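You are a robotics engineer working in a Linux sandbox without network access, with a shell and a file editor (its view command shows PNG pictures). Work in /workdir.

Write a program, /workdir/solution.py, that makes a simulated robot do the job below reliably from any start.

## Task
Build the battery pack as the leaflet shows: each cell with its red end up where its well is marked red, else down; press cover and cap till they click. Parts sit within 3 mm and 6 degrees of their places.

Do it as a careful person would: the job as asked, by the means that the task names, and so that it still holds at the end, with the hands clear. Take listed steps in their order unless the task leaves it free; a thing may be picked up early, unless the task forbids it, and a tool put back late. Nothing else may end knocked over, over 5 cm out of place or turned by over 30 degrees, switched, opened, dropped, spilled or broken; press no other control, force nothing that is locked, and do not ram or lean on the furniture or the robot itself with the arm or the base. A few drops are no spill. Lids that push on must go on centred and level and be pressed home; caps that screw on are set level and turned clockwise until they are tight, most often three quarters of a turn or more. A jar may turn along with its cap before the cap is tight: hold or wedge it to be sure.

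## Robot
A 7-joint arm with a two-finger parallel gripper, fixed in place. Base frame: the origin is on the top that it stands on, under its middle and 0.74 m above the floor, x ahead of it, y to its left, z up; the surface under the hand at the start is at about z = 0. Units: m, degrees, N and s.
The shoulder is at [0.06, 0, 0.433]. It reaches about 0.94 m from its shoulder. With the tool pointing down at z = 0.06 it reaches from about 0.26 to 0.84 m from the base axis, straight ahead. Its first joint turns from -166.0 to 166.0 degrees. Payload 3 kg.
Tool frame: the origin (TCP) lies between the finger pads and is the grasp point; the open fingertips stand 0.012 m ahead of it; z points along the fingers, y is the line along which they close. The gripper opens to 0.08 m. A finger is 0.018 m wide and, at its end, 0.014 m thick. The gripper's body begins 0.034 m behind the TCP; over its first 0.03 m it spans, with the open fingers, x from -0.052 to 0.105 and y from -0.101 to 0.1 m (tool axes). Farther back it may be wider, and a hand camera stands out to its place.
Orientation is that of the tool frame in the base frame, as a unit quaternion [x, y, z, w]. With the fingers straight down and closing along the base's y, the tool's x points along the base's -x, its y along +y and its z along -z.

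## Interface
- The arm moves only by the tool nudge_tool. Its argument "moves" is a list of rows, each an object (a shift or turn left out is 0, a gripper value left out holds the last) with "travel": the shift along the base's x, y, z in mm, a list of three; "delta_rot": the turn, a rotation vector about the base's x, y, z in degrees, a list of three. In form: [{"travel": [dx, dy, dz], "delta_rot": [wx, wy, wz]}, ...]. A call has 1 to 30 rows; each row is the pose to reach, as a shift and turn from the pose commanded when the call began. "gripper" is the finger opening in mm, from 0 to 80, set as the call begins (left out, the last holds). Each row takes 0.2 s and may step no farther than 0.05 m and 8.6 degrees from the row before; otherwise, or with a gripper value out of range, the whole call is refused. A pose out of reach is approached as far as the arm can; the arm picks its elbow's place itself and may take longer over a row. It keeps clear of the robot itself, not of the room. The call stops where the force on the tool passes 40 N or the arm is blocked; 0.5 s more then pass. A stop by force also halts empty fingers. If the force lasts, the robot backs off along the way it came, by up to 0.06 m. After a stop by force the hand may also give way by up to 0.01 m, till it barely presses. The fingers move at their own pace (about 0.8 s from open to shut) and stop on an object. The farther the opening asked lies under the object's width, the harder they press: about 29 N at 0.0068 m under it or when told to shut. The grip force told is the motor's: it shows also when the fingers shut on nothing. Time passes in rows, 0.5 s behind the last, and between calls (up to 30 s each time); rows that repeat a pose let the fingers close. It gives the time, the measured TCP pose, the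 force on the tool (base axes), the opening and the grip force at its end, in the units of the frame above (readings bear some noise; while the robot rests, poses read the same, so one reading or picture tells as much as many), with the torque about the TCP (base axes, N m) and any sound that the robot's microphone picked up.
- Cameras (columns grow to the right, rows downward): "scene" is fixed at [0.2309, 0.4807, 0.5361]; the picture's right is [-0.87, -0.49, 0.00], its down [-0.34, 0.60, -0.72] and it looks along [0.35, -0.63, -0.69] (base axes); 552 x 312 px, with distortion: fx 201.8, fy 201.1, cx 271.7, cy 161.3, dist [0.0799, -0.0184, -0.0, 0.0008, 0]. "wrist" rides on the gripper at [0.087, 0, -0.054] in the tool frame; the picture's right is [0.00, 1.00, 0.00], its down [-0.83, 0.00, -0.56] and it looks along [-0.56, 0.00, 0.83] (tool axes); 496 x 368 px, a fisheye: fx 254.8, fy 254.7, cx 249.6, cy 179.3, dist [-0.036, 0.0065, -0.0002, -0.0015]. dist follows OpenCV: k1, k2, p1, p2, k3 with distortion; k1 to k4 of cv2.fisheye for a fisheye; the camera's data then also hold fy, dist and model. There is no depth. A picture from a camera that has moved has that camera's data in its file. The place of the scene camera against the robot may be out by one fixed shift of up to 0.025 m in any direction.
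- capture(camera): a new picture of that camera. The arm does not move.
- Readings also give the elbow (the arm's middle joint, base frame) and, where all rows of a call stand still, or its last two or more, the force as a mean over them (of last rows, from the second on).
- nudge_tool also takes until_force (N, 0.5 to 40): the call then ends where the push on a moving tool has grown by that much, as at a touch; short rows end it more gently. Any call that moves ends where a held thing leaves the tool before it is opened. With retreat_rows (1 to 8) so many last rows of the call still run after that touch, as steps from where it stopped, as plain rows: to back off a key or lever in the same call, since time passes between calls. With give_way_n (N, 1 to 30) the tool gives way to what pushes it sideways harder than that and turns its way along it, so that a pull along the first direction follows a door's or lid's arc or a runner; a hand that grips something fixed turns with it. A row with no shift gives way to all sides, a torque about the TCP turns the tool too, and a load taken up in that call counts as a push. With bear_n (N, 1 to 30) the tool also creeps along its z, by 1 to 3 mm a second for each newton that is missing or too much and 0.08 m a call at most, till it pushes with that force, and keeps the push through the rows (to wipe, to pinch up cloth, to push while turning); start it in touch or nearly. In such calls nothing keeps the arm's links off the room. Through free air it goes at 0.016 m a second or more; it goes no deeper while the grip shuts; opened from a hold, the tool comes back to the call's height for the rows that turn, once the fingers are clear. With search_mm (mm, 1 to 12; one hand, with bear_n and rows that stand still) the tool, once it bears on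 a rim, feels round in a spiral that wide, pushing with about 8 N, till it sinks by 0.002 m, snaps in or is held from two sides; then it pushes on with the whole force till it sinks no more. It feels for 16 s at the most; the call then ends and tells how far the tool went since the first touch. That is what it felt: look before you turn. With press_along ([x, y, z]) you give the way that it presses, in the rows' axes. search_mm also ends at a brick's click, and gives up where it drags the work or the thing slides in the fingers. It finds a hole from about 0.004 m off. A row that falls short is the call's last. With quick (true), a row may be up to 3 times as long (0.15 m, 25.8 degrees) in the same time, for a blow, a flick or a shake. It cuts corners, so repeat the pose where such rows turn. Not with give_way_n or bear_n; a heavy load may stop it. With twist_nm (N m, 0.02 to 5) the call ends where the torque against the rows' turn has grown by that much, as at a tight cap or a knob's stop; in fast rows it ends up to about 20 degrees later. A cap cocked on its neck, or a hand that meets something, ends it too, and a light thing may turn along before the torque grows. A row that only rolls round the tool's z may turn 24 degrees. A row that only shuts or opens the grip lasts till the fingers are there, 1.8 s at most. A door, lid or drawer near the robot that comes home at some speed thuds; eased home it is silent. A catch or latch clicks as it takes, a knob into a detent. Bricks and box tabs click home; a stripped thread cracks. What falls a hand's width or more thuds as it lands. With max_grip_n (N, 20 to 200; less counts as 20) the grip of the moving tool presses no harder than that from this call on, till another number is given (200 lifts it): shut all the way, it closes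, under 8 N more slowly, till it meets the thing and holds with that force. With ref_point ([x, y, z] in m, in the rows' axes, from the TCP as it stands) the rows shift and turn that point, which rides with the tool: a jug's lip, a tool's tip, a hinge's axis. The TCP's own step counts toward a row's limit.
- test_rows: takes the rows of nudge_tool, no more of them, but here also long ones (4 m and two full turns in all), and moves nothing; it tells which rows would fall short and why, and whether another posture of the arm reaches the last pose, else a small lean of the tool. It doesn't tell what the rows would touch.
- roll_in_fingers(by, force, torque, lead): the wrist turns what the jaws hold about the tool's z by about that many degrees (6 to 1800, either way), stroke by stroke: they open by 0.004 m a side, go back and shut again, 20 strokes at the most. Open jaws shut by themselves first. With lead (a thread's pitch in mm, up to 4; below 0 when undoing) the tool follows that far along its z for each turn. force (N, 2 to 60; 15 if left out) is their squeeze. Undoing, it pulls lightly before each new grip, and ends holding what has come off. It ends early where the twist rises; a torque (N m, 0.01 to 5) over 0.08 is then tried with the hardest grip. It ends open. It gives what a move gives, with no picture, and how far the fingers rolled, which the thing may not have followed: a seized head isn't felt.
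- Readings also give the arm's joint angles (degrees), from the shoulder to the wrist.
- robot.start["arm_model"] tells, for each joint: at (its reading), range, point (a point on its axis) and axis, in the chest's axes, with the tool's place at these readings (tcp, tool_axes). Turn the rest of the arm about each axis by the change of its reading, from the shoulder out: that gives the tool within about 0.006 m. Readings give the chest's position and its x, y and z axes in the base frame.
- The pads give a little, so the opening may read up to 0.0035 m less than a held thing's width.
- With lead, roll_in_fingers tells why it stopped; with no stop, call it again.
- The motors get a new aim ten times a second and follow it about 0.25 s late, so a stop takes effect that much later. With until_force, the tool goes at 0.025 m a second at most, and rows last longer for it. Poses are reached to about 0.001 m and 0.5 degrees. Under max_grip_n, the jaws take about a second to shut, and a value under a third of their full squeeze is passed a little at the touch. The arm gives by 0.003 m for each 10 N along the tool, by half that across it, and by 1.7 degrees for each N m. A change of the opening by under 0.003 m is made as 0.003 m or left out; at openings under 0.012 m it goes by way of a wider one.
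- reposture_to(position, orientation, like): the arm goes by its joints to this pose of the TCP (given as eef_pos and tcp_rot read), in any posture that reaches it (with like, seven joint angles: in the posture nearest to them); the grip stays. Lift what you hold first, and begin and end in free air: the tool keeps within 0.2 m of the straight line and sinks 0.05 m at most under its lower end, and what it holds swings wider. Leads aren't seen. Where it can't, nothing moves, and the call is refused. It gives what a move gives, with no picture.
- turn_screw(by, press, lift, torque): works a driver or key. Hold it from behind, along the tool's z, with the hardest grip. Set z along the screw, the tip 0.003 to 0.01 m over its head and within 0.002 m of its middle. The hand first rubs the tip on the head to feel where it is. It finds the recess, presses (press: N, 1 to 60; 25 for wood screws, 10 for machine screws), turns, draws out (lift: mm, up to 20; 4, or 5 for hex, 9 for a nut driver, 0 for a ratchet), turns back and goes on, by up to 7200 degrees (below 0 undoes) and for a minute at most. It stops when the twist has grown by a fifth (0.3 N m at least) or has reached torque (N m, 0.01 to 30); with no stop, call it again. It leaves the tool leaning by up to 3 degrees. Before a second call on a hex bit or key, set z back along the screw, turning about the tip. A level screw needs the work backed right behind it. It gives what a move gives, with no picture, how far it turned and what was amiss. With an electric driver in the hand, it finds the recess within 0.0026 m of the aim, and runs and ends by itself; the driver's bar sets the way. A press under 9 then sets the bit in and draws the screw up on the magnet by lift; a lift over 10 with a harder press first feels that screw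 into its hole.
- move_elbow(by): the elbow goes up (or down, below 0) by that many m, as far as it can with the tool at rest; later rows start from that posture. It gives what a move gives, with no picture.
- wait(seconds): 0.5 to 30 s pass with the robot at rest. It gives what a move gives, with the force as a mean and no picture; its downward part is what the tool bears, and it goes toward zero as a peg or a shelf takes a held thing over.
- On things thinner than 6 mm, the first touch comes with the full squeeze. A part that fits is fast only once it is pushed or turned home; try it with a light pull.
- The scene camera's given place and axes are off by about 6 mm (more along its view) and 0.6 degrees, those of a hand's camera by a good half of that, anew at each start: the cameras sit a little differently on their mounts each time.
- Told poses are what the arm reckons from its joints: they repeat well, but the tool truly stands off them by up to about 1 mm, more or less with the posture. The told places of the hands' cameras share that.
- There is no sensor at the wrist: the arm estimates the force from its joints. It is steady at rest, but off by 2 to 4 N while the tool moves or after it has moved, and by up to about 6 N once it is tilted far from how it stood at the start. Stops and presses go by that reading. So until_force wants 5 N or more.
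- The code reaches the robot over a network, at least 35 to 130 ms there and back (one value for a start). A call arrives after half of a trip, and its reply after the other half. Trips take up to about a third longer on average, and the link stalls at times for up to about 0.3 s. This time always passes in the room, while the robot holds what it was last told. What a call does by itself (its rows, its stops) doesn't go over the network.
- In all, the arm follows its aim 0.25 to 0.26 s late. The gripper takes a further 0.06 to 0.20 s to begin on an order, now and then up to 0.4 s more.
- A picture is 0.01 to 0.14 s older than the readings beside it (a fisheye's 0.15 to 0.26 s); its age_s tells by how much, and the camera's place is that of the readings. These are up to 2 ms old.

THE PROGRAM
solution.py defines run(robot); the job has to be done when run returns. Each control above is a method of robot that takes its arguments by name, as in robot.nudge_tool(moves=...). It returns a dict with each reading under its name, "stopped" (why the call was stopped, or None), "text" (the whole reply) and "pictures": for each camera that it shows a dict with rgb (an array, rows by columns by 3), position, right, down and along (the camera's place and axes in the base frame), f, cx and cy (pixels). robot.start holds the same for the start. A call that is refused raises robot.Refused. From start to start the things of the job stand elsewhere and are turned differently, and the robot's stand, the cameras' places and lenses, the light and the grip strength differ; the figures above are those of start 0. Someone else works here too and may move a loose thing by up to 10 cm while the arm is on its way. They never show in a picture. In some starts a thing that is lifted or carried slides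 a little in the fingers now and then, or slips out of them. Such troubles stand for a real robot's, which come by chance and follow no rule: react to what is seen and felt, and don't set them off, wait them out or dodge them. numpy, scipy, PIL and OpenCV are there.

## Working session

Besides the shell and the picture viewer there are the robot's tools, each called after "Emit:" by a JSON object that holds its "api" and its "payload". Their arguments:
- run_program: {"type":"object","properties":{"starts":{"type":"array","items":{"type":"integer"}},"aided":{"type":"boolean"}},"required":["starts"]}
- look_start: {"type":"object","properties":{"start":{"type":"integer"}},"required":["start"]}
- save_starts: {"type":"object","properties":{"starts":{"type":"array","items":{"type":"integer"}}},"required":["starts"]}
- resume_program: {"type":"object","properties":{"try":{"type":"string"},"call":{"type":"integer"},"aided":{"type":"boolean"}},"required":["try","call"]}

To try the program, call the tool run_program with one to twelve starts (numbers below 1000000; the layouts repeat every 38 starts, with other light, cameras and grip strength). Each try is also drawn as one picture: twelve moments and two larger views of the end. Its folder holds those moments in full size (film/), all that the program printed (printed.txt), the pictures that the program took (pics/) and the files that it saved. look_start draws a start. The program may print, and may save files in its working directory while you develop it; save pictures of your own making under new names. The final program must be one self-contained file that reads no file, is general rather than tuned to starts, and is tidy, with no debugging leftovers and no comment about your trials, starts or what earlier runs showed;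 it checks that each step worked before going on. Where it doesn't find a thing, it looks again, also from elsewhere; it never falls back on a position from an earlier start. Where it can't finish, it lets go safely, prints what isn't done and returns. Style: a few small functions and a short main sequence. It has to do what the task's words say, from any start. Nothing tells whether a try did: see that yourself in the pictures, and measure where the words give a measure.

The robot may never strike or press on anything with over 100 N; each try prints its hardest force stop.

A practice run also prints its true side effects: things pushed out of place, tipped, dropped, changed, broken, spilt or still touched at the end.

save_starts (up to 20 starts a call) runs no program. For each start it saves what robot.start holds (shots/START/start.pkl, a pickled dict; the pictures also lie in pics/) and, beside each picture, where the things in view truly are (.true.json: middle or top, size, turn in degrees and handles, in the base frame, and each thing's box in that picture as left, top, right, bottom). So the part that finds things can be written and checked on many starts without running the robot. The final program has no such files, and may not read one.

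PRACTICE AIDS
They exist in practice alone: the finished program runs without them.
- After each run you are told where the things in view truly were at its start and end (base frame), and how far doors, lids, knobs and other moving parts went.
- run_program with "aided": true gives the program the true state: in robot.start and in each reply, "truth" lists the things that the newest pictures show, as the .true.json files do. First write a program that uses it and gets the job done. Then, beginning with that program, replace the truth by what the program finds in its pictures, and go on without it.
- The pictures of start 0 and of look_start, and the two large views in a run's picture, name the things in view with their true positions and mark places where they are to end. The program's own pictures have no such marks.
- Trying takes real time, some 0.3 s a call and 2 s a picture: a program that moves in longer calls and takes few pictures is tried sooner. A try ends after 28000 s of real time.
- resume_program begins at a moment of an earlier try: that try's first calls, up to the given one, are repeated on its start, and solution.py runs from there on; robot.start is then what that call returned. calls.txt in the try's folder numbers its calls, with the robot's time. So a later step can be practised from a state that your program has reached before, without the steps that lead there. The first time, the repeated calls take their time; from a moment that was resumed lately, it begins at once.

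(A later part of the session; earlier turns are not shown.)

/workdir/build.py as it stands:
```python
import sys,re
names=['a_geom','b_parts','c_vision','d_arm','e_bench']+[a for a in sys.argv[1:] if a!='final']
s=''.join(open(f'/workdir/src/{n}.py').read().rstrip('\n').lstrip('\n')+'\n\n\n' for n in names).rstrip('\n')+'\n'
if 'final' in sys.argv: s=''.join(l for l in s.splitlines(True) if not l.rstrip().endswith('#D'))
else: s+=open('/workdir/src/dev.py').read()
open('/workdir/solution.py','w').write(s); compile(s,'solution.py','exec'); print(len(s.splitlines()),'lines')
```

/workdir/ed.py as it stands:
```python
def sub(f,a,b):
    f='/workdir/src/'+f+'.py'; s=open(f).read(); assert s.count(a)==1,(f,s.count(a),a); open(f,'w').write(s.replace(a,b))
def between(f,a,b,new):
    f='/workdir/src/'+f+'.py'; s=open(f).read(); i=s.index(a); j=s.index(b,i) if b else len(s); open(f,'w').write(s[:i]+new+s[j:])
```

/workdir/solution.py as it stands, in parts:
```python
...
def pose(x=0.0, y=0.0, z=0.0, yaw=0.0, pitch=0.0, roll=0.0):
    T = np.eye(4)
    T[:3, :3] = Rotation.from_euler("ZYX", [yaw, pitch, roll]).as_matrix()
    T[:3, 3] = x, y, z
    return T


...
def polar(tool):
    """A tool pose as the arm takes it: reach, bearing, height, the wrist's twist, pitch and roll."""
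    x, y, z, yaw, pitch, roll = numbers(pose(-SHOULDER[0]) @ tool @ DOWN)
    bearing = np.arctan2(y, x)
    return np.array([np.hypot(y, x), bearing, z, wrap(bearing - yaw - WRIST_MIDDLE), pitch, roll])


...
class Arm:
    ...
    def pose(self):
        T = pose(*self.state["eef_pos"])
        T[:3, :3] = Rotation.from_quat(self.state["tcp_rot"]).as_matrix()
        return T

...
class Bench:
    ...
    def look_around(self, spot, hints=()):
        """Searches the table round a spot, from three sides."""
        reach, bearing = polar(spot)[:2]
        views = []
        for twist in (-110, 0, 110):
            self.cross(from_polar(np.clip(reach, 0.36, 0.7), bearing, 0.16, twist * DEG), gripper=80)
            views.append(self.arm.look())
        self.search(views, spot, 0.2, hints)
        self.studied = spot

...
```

View /workdir/v/m.png

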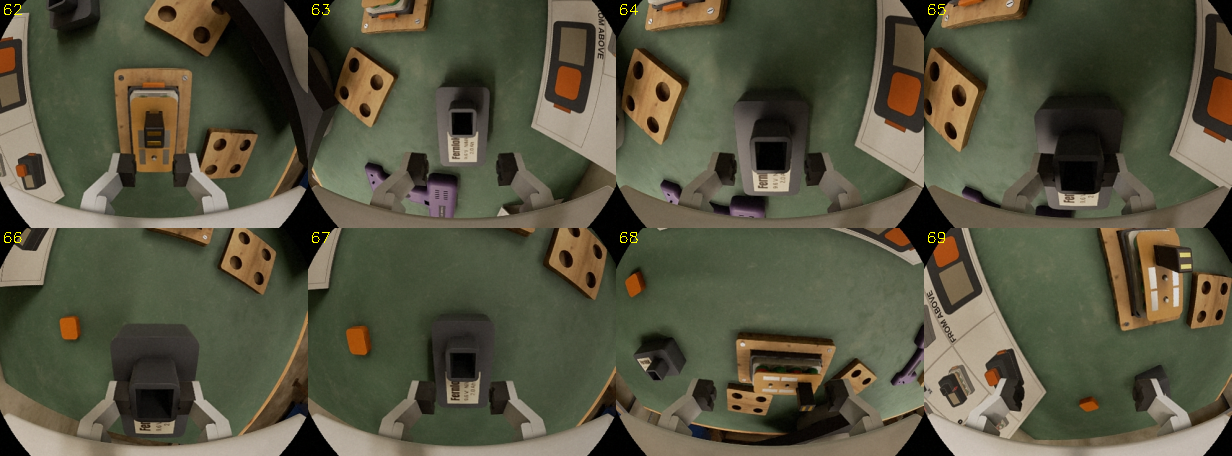

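```bash
cd /workdir && python - <<'EOF'
from ed import *
sub('e_bench','''        reach, bearing = polar(spot)[:2]
        views = []
        for twist in (-110, 0, 110):''','''        reach, bearing = polar(pose(*spot[:2, 3]))[:2]
        views = []
        for twist in (-110, 0, 110):''')
EOF
python build.py final f_job && awk 'length>120' solution.py; python -c "import solution" && cp solution.py final_v9.py && rm -rf src_v9 && cp -r src src_v9 && diff final_v8.py final_v9.py; grep -n "truth\|note(\|open(" solution.py
```

```text
1313 lines
748,749c748,750
<         orange = redness(colour_at(apply(T, lattice(CAP.solids)), views))
<         return np.clip((orange - 0.1) / 0.08, 0, 1) * hollow_agrees(T, views)
---
>         colour = colour_at(apply(T, lattice(CAP.solids) * [0.8, 0.8, 1]), views)
>         bleached = colour[0] > 240 and colour @ WARM > 60   # in glare, orange can't be told from wood
>         return np.clip((redness(colour) - 0.1) / 0.08, 0.75 * bleached, 1) * hollow_agrees(T, views)
960c961
<         reach, bearing = polar(spot)[:2]
---
>         reach, bearing = polar(pose(*spot[:2, 3]))[:2]
```

Emit:
{"api": "run_program", "payload": {"starts": [274,275,276,277,278,279,280,281,282,283,284,285]}}

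```text
start 274: the program ran to its end; ended at 471 s after 348 calls; force stops 0; side effects: none; picture: runs/051_start274/film.png
truly, at the start (base frame, m): cell spacer middle [-0.004, 0.506, 0.026], turned -142.0 degrees; battery cell middle [0.074, 0.311, 0.022], turned -135.0 degrees; battery cell middle [0.189, 0.329, 0.027], turned -146.0 degrees; battery cell middle [0.062, 0.401, 0.022], turned 58.0 degrees; battery cell middle [0.264, 0.315, 0.027], turned -146.0 degrees; battery cell middle [0.33, 0.545, 0.027], turned -125.0 degrees; battery cell middle [0.487, 0.573, 0.022], turned -62.0 degrees; battery cell middle [0.286, 0.576, 0.027], turned -125.0 degrees; battery cell middle [0.195, 0.658, 0.022], turned 30.0 degrees; link board middle [0.124, 0.61, 0.023], turned -7.0 degrees; battery cover middle [0.277, 0.746, 0.036], turned 130.0 degrees; terminal cap middle [-0.139, 0.295, 0.008], turned -8.0 degrees; battery case middle [0.186, 0.468, 0.021], turned 45.0 degrees; cell stand middle [0.226, 0.322, 0.009], turned 34.0 degrees; cell stand middle [0.324, 0.582, 0.009], turned 55.0 degrees; battery pack leaflet middle [0.033, 0.77, 0.133], turned 44.0 degrees
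truly, at the end (base frame, m): battery cover middle [0.185, 0.467, 0.068], turned 45.0 degrees; terminal cap middle [0.203, 0.485, 0.1], turned -135.0 degrees; battery case middle [0.187, 0.468, 0.021], turned 45.0 degrees; cell stand middle [0.323, 0.582, 0.009], turned 55.0 degrees; cell stand middle [0.226, 0.322, 0.009], turned 34.0 degrees; battery pack leaflet middle [0.033, 0.77, 0.133], turned 44.0 degrees; upper drill shell middle [0.447, 0.759, 0.015], turned 45.0 degrees
Trying again, as the red-up cell slipped from the fingers.
Trying again, as the red-up cell slipped from the fingers.
Trying again, as the link board is not where it was seen.
The battery pack is built.

start 275: the program ran to its end; ended at 429 s after 311 calls; force stops 0; side effects: none; picture: runs/051_start275/film.png
truly, at the start (base frame, m): cell spacer middle [0.141, 0.338, 0.026], turned -40.0 degrees; battery cell middle [0.304, 0.051, 0.022], turned 50.0 degrees; battery cell middle [0.177, 0.207, 0.027], turned -162.0 degrees; battery cell middle [0.522, 0.299, 0.022], turned -162.0 degrees; battery cell middle [0.245, 0.172, 0.027], turned -162.0 degrees; battery cell middle [0.524, 0.095, 0.027], turned 169.0 degrees; battery cell middle [0.63, -0.044, 0.022], turned 153.0 degrees; battery cell middle [0.534, 0.148, 0.027], turned 169.0 degrees; battery cell middle [0.679, 0.159, 0.022], turned -125.0 degrees; link board middle [0.442, 0.336, 0.023], turned 116.0 degrees; battery cover middle [0.633, 0.245, 0.036], turned -11.0 degrees; terminal cap middle [0.398, 0.083, 0.008], turned 124.0 degrees; cell stand middle [0.556, 0.116, 0.009], turned -11.0 degrees; battery case middle [0.413, 0.2, 0.021], turned 0.0 degrees; cell stand middle [0.211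, 0.19, 0.009], turned 18.0 degrees; upper drill shell middle [0.803, 0.22, 0.015], turned 0.0 degrees
truly, at the end (base frame, m): battery cover middle [0.411, 0.199, 0.068], turned 0.0 degrees; terminal cap middle [0.437, 0.199, 0.1], turned -180.0 degrees; battery case middle [0.413, 0.199, 0.021], turned 0.0 degrees; cell stand middle [0.556, 0.116, 0.009], turned -10.0 degrees; cell stand middle [0.211, 0.19, 0.009], turned 19.0 degrees; battery pack leaflet middle [0.47, 0.524, 0.133], turned -1.0 degrees; upper drill shell middle [0.803, 0.22, 0.015], turned 0.0 degrees
Trying again, as the spacer is not where it was seen.
The battery pack is built.

start 276: the program ran to its end; ended at 426 s after 314 calls; force stops 0; side effects: none; picture: runs/051_start276/film.png
truly, at the start (base frame, m): cell spacer middle [0.337, 0.398, 0.026], turned -97.0 degrees; battery cell middle [0.37, 0.112, 0.022], turned -63.0 degrees; battery cell middle [0.263, 0.242, 0.027], turned 180.0 degrees; battery cell middle [0.284, 0.296, 0.022], turned 155.0 degrees; battery cell middle [0.317, 0.188, 0.027], turned 180.0 degrees; battery cell middle [0.601, 0.243, 0.027], turned -179.0 degrees; battery cell middle [0.692, 0.15, 0.022], turned -58.0 degrees; battery cell middle [0.6, 0.297, 0.027], turned -179.0 degrees; battery cell middle [0.717, 0.386, 0.022], turned -163.0 degrees; link board middle [0.464, 0.402, 0.023], turned -36.0 degrees; battery cover middle [0.524, 0.049, 0.036], turned -169.0 degrees; terminal cap middle [0.243, 0.427, 0.008], turned -53.0 degrees; battery pack leaflet middle [0.46, 0.574, 0.133], turned 0.0 degrees; cell stand middle [0.29, 0.215, 0.009], turned 0.0 degrees
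truly, at the end (base frame, m): battery cover middle [0.461, 0.249, 0.068], turned 0.0 degrees; terminal cap middle [0.487, 0.249, 0.1], turned -179.0 degrees; battery case middle [0.463, 0.249, 0.021], turned 0.0 degrees; cell stand middle [0.627, 0.271, 0.009], turned 1.0 degrees; cell stand middle [0.29, 0.215, 0.009], turned 0.0 degrees; battery pack leaflet middle [0.46, 0.574, 0.133], turned 0.0 degrees; upper drill shell middle [0.853, 0.271, 0.015], turned 0.0 degrees
Trying again, as the red-up cell is not where it was seen.
The battery pack is built.

start 277: the program ran to its end; ended at 488 s after 339 calls; force stops 0; side effects: none; picture: runs/051_start277/film.png
truly, at the start (base frame, m): cell spacer middle [0.228, 0.383, 0.026], turned 111.0 degrees; battery cell middle [0.302, 0.061, 0.022], turned -29.0 degrees; battery cell middle [0.373, 0.127, 0.027], turned 169.0 degrees; battery cell middle [0.634, 0.405, 0.022], turned 67.0 degrees; battery cell middle [0.415, 0.063, 0.027], turned 169.0 degrees; battery cell middle [0.576, 0.14, 0.027], turned 173.0 degrees; battery cell middle [0.732, 0.246, 0.022], turned 100.0 degrees; battery cell middle [0.583, 0.194, 0.027], turned 173.0 degrees; battery cell middle [0.73, 0.331, 0.022], turned -70.0 degrees; link board middle [0.467, 0.383, 0.023], turned 33.0 degrees; battery cover middle [0.638, 0.307, 0.036], turned 2.0 degrees; terminal cap middle [0.225, 0.261, 0.008], turned 38.0 degrees; battery pack leaflet middle [0.46, 0.574, 0.133], turned 0.0 degrees; battery case middle [0.463, 0.25, 0.021], turned 0.0 degrees; cell stand middle [0.394, 0.095, 0.009], turned -11.0 degrees
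truly, at the end (base frame, m): battery cover middle [0.461, 0.249, 0.068], turned 1.0 degrees; terminal cap middle [0.487, 0.249, 0.1], turned 179.0 degrees; battery case middle [0.463, 0.249, 0.021], turned 0.0 degrees; cell stand middle [0.606, 0.164, 0.009], turned -7.0 degrees; cell stand middle [0.394, 0.095, 0.009], turned -11.0 degrees; battery pack leaflet middle [0.46, 0.574, 0.133], turned 0.0 degrees; upper drill shell middle [0.853, 0.27, 0.015], turned 0.0 degrees
Trying again, as the white-up cell slipped from the fingers.
Trying again, as the link board is not where it was seen.
The battery pack is built.

start 278: the program ran to its end; ended at 388 s after 298 calls; force stops 0; side effects: none; picture: runs/051_start278/film.png
truly, at the start (base frame, m): cell spacer middle [0.333, 0.324, 0.026], turned -11.0 degrees; battery cell middle [0.276, 0.081, 0.027], turned 152.0 degrees; battery cell middle [0.302, 0.128, 0.027], turned 152.0 degrees; battery cell middle [0.271, 0.236, 0.022], turned -96.0 degrees; battery cell middle [0.324, 0.055, 0.027], turned 152.0 degrees; battery cell middle [0.599, 0.058, 0.027], turned -174.0 degrees; battery cell middle [0.731, 0.213, 0.022], turned 87.0 degrees; battery cell middle [0.594, 0.112, 0.027], turned -174.0 degrees; battery cell middle [0.664, 0.222, 0.022], turned 127.0 degrees; link board middle [0.529, 0.344, 0.023], turned 119.0 degrees; battery cover middle [0.495, 0.064, 0.036], turned -75.0 degrees; terminal cap middle [0.178, 0.336, 0.008], turned -81.0 degrees; cell stand middle [0.623, 0.087, 0.009], turned 6.0 degrees; battery case middle [0.463, 0.2, 0.021], turned 0.0 degrees; cell stand middle [0.313, 0.092, 0.009], turned -28.0 degrees
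truly, at the end (base frame, m): battery cover middle [0.461, 0.199, 0.068], turned 0.0 degrees; terminal cap middle [0.487, 0.199, 0.1], turned 180.0 degrees; battery case middle [0.463, 0.199, 0.021], turned 0.0 degrees; cell stand middle [0.623, 0.087, 0.009], turned 6.0 degrees; cell stand middle [0.313, 0.092, 0.009], turned -28.0 degrees; battery pack leaflet middle [0.46, 0.524, 0.133], turned 0.0 degrees; upper drill shell middle [0.853, 0.22, 0.015], turned 0.0 degrees
The battery pack is built.

start 279: the program ran to its end; ended at 419 s after 314 calls; force stops 0; side effects: none; picture: runs/051_start279/film.png
truly, at the start (base frame, m): cell spacer middle [0.279, 0.079, 0.026], turned 163.0 degrees; battery cell middle [0.127, -0.209, 0.022], turned 87.0 degrees; battery cell middle [0.223, -0.03, 0.027], turned 131.0 degrees; battery cell middle [0.582, -0.183, 0.022], turned 40.0 degrees; battery cell middle [0.218, -0.106, 0.027], turned 131.0 degrees; battery cell middle [0.332, -0.352, 0.027], turned 150.0 degrees; battery cell middle [0.429, -0.466, 0.022], turned -151.0 degrees; battery cell middle [0.359, -0.305, 0.027], turned 150.0 degrees; battery cell middle [0.575, -0.119, 0.022], turned 93.0 degrees; link board middle [0.467, -0.065, 0.023], turned -153.0 degrees; battery cover middle [0.5, -0.276, 0.036], turned 139.0 degrees; terminal cap middle [0.18, -0.171, 0.008], turned -97.0 degrees; cell stand middle [0.368, -0.342, 0.009], turned -30.0 degrees; battery case middle [0.362, -0.15, 0.021], turned -45.0 degrees
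truly, at the end (base frame, m): battery cover middle [0.361, -0.15, 0.068], turned -45.0 degrees; terminal cap middle [0.379, -0.168, 0.1], turned -45.0 degrees; battery case middle [0.362, -0.151, 0.021], turned -45.0 degrees; cell stand middle [0.368, -0.342, 0.009], turned -30.0 degrees; cell stand middle [0.22, -0.068, 0.009], turned -49.0 degrees; battery pack leaflet middle [0.569, 0.094, 0.133], turned -44.0 degrees; upper drill shell middle [0.653, -0.412, 0.015], turned -45.0 degrees
The battery pack is built.

start 280: the program ran to its end; ended at 504 s after 378 calls; force stops 0; side effects: none; picture: runs/051_start280/film.png
truly, at the start (base frame, m): cell spacer middle [0.452, 0.091, 0.026], turned -2.0 degrees; battery cell middle [0.275, 0.132, 0.022], turned 47.0 degrees; battery cell middle [0.177, 0.341, 0.027], turned 173.0 degrees; battery cell middle [0.524, 0.303, 0.022], turned 2.0 degrees; battery cell middle [0.224, 0.281, 0.027], turned 173.0 degrees; battery cell middle [0.568, 0.178, 0.027], turned -174.0 degrees; battery cell middle [0.679, 0.142, 0.022], turned 29.0 degrees; battery cell middle [0.562, 0.232, 0.027], turned -174.0 degrees; battery cell middle [0.496, 0.393, 0.022], turned -109.0 degrees; link board middle [0.342, 0.385, 0.023], turned 15.0 degrees; battery cover middle [0.622, 0.378, 0.036], turned 1.0 degrees; terminal cap middle [0.192, 0.415, 0.008], turned 160.0 degrees; battery case middle [0.413, 0.25, 0.021], turned 0.0 degrees; cell stand middle [0.592, 0.208, 0.009], turned 6.0 degrees; upper drill shell middle [0.803, 0.271, 0.015], turned 0.0 degrees; battery pack leaflet middle [0.413, 0.574, 0.133], turned -2.0 degrees
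truly, at the end (base frame, m): battery cover middle [0.41, 0.249, 0.068], turned 1.0 degrees; terminal cap middle [0.436, 0.249, 0.1], turned -180.0 degrees; battery case middle [0.412, 0.249, 0.021], turned 0.0 degrees; cell stand middle [0.591, 0.209, 0.009], turned 6.0 degrees; cell stand middle [0.2, 0.311, 0.009], turned -6.0 degrees; battery pack leaflet middle [0.413, 0.574, 0.133], turned -2.0 degrees; upper drill shell middle [0.803, 0.271, 0.015], turned 0.0 degrees
Trying again, as the white-up cell slipped from the fingers.
Trying again, as the cover slipped from the fingers.
The battery pack is built.

start 281: the program ran to its end; ended at 419 s after 308 calls; force stops 0; side effects: none; picture: runs/051_start281/film.png
truly, at the start (base frame, m): cell spacer middle [0.074, 0.313, 0.026], turned -13.0 degrees; battery cell middle [0.21, 0.236, 0.027], turned 175.0 degrees; battery cell middle [0.215, 0.29, 0.027], turned 175.0 degrees; battery cell middle [0.346, 0.34, 0.022], turned 21.0 degrees; battery cell middle [0.264, 0.231, 0.027], turned 175.0 degrees; battery cell middle [0.552, 0.188, 0.027], turned -179.0 degrees; battery cell middle [0.484, 0.083, 0.022], turned 22.0 degrees; battery cell middle [0.552, 0.242, 0.027], turned -179.0 degrees; battery cell middle [0.534, 0.373, 0.022], turned -65.0 degrees; link board middle [0.238, 0.375, 0.023], turned -165.0 degrees; battery cover middle [0.66, 0.383, 0.036], turned 115.0 degrees; terminal cap middle [0.223, 0.126, 0.008], turned -91.0 degrees; battery case middle [0.413, 0.25, 0.021], turned 0.0 degrees; cell stand middle [0.579, 0.215, 0.009], turned 1.0 degrees; battery pack leaflet middle [0.41, 0.574, 0.133], turned 0.0 degrees; cell stand middle [0.24, 0.261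, 0.009], turned -5.0 degrees
truly, at the end (base frame, m): battery cover middle [0.411, 0.249, 0.068], turned 0.0 degrees; terminal cap middle [0.437, 0.249, 0.1], turned 0.0 degrees; battery case middle [0.413, 0.249, 0.021], turned 0.0 degrees; cell stand middle [0.579, 0.215, 0.009], turned 1.0 degrees; cell stand middle [0.24, 0.26, 0.009], turned -5.0 degrees; battery pack leaflet middle [0.41, 0.574, 0.133], turned 0.0 degrees; upper drill shell middle [0.803, 0.27, 0.015], turned 0.0 degrees
Trying again, as the cover slipped from the fingers.
The battery pack is built.

start 282: the program ran to its end; ended at 372 s after 284 calls; force stops 0; side effects: none; picture: runs/051_start282/film.png
truly, at the start (base frame, m): cell spacer middle [0.165, 0.372, 0.026], turned 140.0 degrees; battery cell middle [0.397, 0.128, 0.022], turned -154.0 degrees; battery cell middle [0.222, 0.255, 0.027], turned 167.0 degrees; battery cell middle [0.308, 0.403, 0.022], turned -135.0 degrees; battery cell middle [0.262, 0.191, 0.027], turned 167.0 degrees; battery cell middle [0.554, 0.117, 0.027], turned 156.0 degrees; battery cell middle [0.727, 0.113, 0.022], turned -145.0 degrees; battery cell middle [0.576, 0.166, 0.027], turned 156.0 degrees; battery cell middle [0.727, 0.238, 0.022], turned 6.0 degrees; link board middle [0.466, 0.39, 0.023], turned 105.0 degrees; battery cover middle [0.624, 0.373, 0.036], turned -70.0 degrees; terminal cap middle [0.455, 0.127, 0.008], turned 68.0 degrees; battery case middle [0.463, 0.25, 0.021], turned 0.0 degrees; cell stand middle [0.589, 0.131, 0.009], turned -24.0 degrees; cell stand middle [0.242, 0.223, 0.009], turned -13.0 degrees; battery pack leaflet middle [0.522, 0.568, 0.133], turned -1.0 degrees
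truly, at the end (base frame, m): battery cover middle [0.461, 0.249, 0.068], turned 0.0 degrees; terminal cap middle [0.487, 0.249, 0.1], turned 0.0 degrees; battery case middle [0.463, 0.249, 0.021], turned 0.0 degrees; cell stand middle [0.589, 0.131, 0.009], turned -24.0 degrees; cell stand middle [0.242, 0.223, 0.009], turned -13.0 degrees; battery pack leaflet middle [0.522, 0.568, 0.133], turned -1.0 degrees; upper drill shell middle [0.853, 0.27, 0.015], turned 0.0 degrees
The battery pack is built.

start 283: the program ran to its end; ended at 396 s after 301 calls; force stops 0; side effects: none; picture: runs/051_start283/film.png
truly, at the start (base frame, m): cell spacer middle [0.266, 0.073, 0.026], turned 131.0 degrees; battery cell middle [0.252, -0.205, 0.022], turned -75.0 degrees; battery cell middle [0.311, -0.066, 0.027], turned 141.0 degrees; battery cell middle [0.44, -0.029, 0.022], turned 44.0 degrees; battery cell middle [0.319, -0.142, 0.027], turned 141.0 degrees; battery cell middle [0.512, -0.391, 0.027], turned 157.0 degrees; battery cell middle [0.356, -0.364, 0.022], turned -34.0 degrees; battery cell middle [0.533, -0.341, 0.027], turned 157.0 degrees; battery cell middle [0.692, -0.272, 0.022], turned -47.0 degrees; link board middle [0.284, -0.298, 0.023], turned -171.0 degrees; battery cover middle [0.583, -0.21, 0.036], turned -36.0 degrees; terminal cap middle [0.372, -0.014, 0.008], turned -53.0 degrees; battery case middle [0.433, -0.221, 0.021], turned -45.0 degrees; cell stand middle [0.315, -0.104, 0.009], turned -39.0 degrees; cell stand middle [0.547, -0.377, 0.009], turned -23.0 degrees
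truly, at the end (base frame, m): battery cover middle [0.431, -0.22, 0.068], turned -45.0 degrees; terminal cap middle [0.45, -0.239, 0.1], turned -45.0 degrees; battery case middle [0.433, -0.222, 0.021], turned -45.0 degrees; cell stand middle [0.547, -0.377, 0.009], turned -23.0 degrees; cell stand middle [0.315, -0.104, 0.009], turned -39.0 degrees; battery pack leaflet middle [0.678, -0.005, 0.133], turned -44.0 degrees; upper drill shell middle [0.724, -0.483, 0.015], turned -45.0 degrees
Trying again, as the link board is not where it was seen.
The battery pack is built.

start 284: the program ran to its end; ended at 482 s after 338 calls; force stops 0; side effects: none; picture: runs/051_start284/film.png
truly, at the start (base frame, m): cell spacer middle [0.196, 0.329, 0.026], turned 29.0 degrees; battery cell middle [0.241, -0.001, 0.022], turned 100.0 degrees; battery cell middle [0.167, 0.194, 0.027], turned -160.0 degrees; battery cell middle [0.33, 0.308, 0.022], turned 22.0 degrees; battery cell middle [0.236, 0.162, 0.027], turned -160.0 degrees; battery cell middle [0.554, 0.21, 0.027], turned 175.0 degrees; battery cell middle [0.702, 0.195, 0.022], turned 163.0 degrees; battery cell middle [0.559, 0.264, 0.027], turned 175.0 degrees; battery cell middle [0.619, 0.342, 0.022], turned -3.0 degrees; link board middle [0.453, 0.335, 0.023], turned 134.0 degrees; battery cover middle [0.381, -0.01, 0.036], turned -27.0 degrees; terminal cap middle [0.088, 0.248, 0.008], turned 179.0 degrees; battery case middle [0.413, 0.2, 0.021], turned 0.0 degrees; battery pack leaflet middle [0.375, 0.517, 0.133], turned -3.0 degrees; cell stand middle [0.584, 0.234, 0.009], turned -5.0 degrees; cell stand middle [0.202, 0.178, 0.009], turned 20.0 degrees
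truly, at the end (base frame, m): battery cover middle [0.411, 0.199, 0.068], turned 0.0 degrees; terminal cap middle [0.437, 0.199, 0.1], turned -180.0 degrees; battery case middle [0.413, 0.199, 0.021], turned 0.0 degrees; cell stand middle [0.583, 0.234, 0.009], turned -5.0 degrees; cell stand middle [0.202, 0.178, 0.009], turned 20.0 degrees; battery pack leaflet middle [0.375, 0.517, 0.133], turned -3.0 degrees; upper drill shell middle [0.803, 0.22, 0.015], turned 0.0 degrees
The battery pack is built.

start 285: the program ran to its end; ended at 404 s after 306 calls; force stops 0; side effects: none; picture: runs/051_start285/film.png
truly, at the start (base frame, m): cell spacer middle [0.253, 0.355, 0.026], turned -160.0 degrees; battery cell middle [0.213, 0.25, 0.022], turned 79.0 degrees; battery cell middle [0.004, 0.365, 0.027], turned -140.0 degrees; battery cell middle [-0.003, 0.479, 0.022], turned 104.0 degrees; battery cell middle [0.08, 0.358, 0.027], turned -140.0 degrees; battery cell middle [0.357, 0.535, 0.027], turned -128.0 degrees; battery cell middle [0.311, 0.47, 0.022], turned -86.0 degrees; battery cell middle [0.315, 0.569, 0.027], turned -128.0 degrees; battery cell middle [0.196, 0.692, 0.022], turned 166.0 degrees; link board middle [0.133, 0.579, 0.023], turned -129.0 degrees; battery cover middle [0.29, 0.713, 0.036], turned 131.0 degrees; terminal cap middle [-0.09, 0.342, 0.008], turned -80.0 degrees; battery case middle [0.186, 0.468, 0.021], turned 45.0 degrees; cell stand middle [0.042, 0.362, 0.009], turned 40.0 degrees; cell stand middle [0.353, 0.573, 0.009], turned 52.0 degrees; battery pack leaflet middle [-0.072, 0.672, 0.133], turned 43.0 degrees
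truly, at the end (base frame, m): battery cover middle [0.185, 0.467, 0.068], turned 45.0 degrees; terminal cap middle [0.203, 0.485, 0.1], turned -135.0 degrees; battery case middle [0.186, 0.468, 0.021], turned 45.0 degrees; cell stand middle [0.352, 0.573, 0.009], turned 52.0 degrees; cell stand middle [0.042, 0.362, 0.009], turned 39.0 degrees; battery pack leaflet middle [-0.072, 0.672, 0.133], turned 43.0 degrees; upper drill shell middle [0.447, 0.759, 0.015], turned 45.0 degrees
Trying again, as the red-up cell is not where it was seen.
The battery pack is built.
```

```bash
cd /workdir && python verify.py 051 274:0.185:0.467:45 275:0.411:0.199:0 276:0.461:0.249:0 277:0.461:0.249:0 278:0.461:0.199:0 279:0.361:-0.150:-45 && cp v/verify.png v/verify_a.png && python verify.py 051 280:0.410:0.249:0 281:0.411:0.249:0 282:0.461:0.249:0 283:0.431:-0.220:-45 284:0.411:0.199:0 285:0.185:0.467:45 && cmp solution.py final_v9.py
```

```text
274 12
275 12
276 12
277 12
278 12
279 12
280 12
281 12
282 12
283 12
284 12
285 12
```

View /workdir/v/verify_a.png

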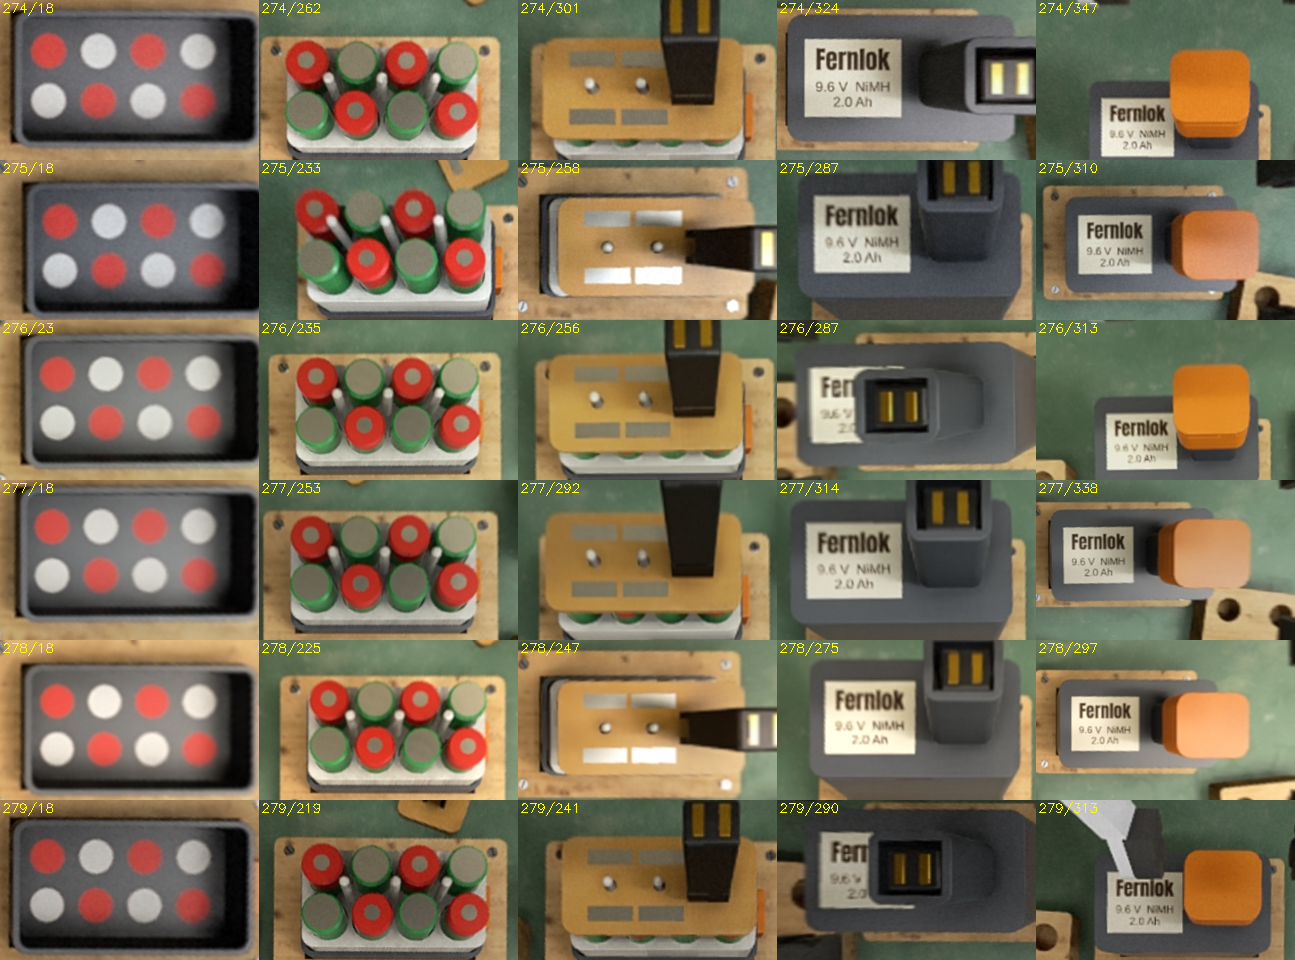

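View /workdir/v/verify.png

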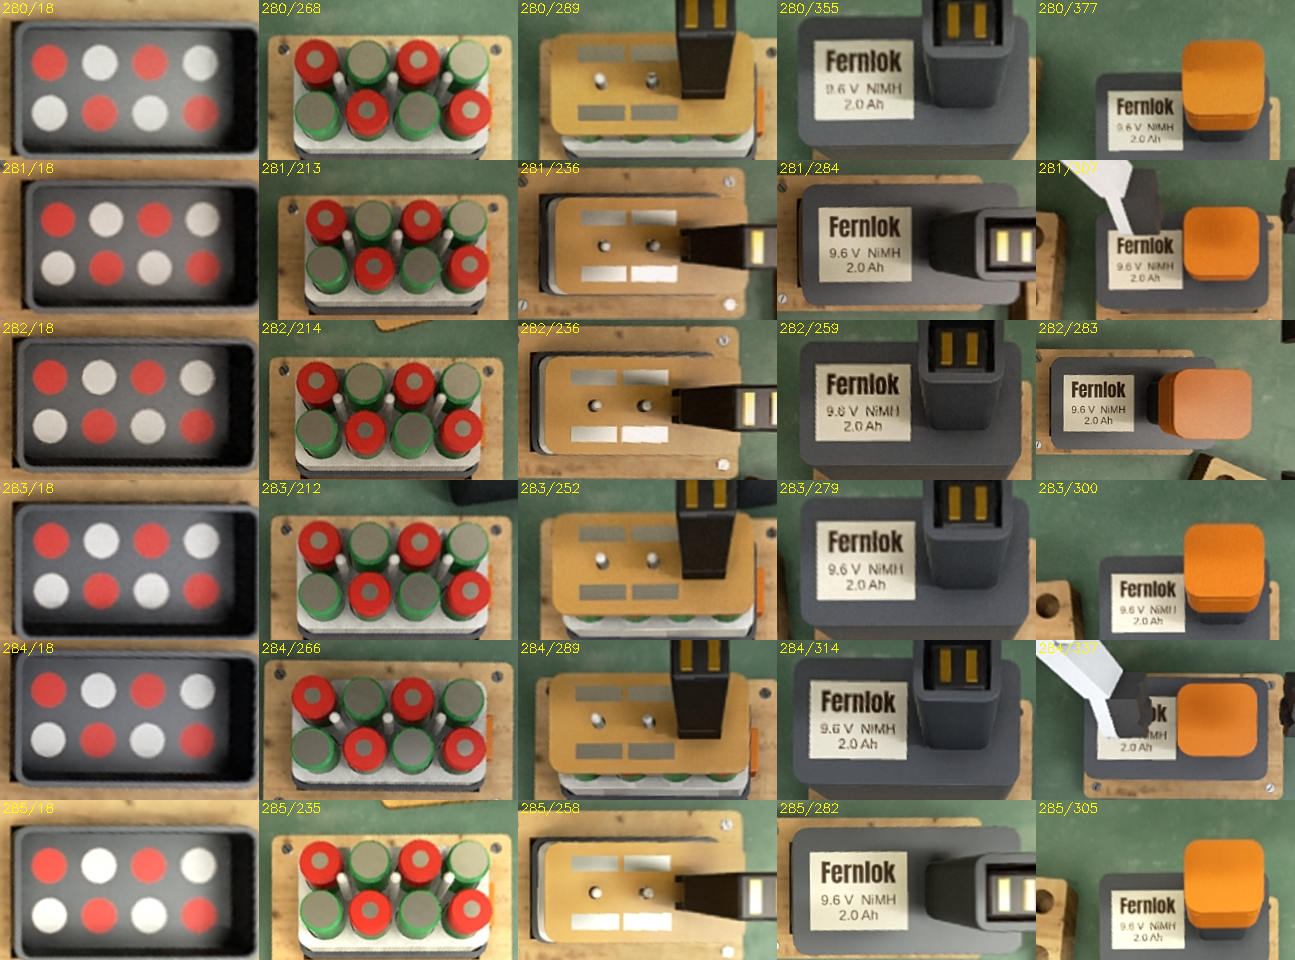

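```bash
cd /workdir && python verify.py 045 229:0.461:0.199:0 230:0.461:0.199:0 231:0.199:-0.361:-90 232:0.461:0.149:0 236:0.185:0.467:45 237:0.411:0.199:0 248:0.411:0.249:0 | tr '\n' ' '; python -c "
import cv2; im=cv2.imread('v/verify.png'); cv2.imwrite('v/verify.png',cv2.resize(im,None,fx=.7,fy=.7,interpolation=cv2.INTER_AREA))"; grep -n -i -E "start [0-9]|trial|debug|truth|TODO|#D|pickle|open\(" solution.py; grep -c "print(" solution.py; head -5 solution.py; cmp solution.py final_v9.py && echo same
```

```text
229 12 230 12 231 12 232 12 236 12 237 12 248 12 4
"""Builds the battery pack: spacer, eight cells, link board, cover and cap.

Each part is found by fitting its outline to pictures of the hand's camera, gripped where the hand has most room,
and felt into its place by light touches. A part that was moved, has slid or has fallen is sought and taken anew.
"""
same
```

View /workdir/v/verify.png

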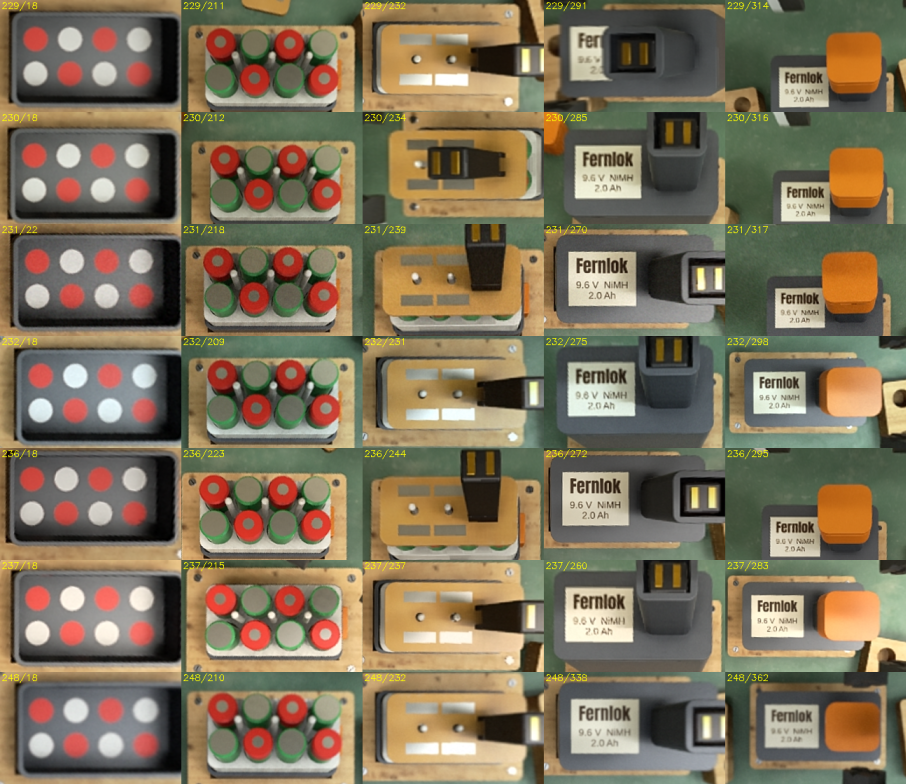

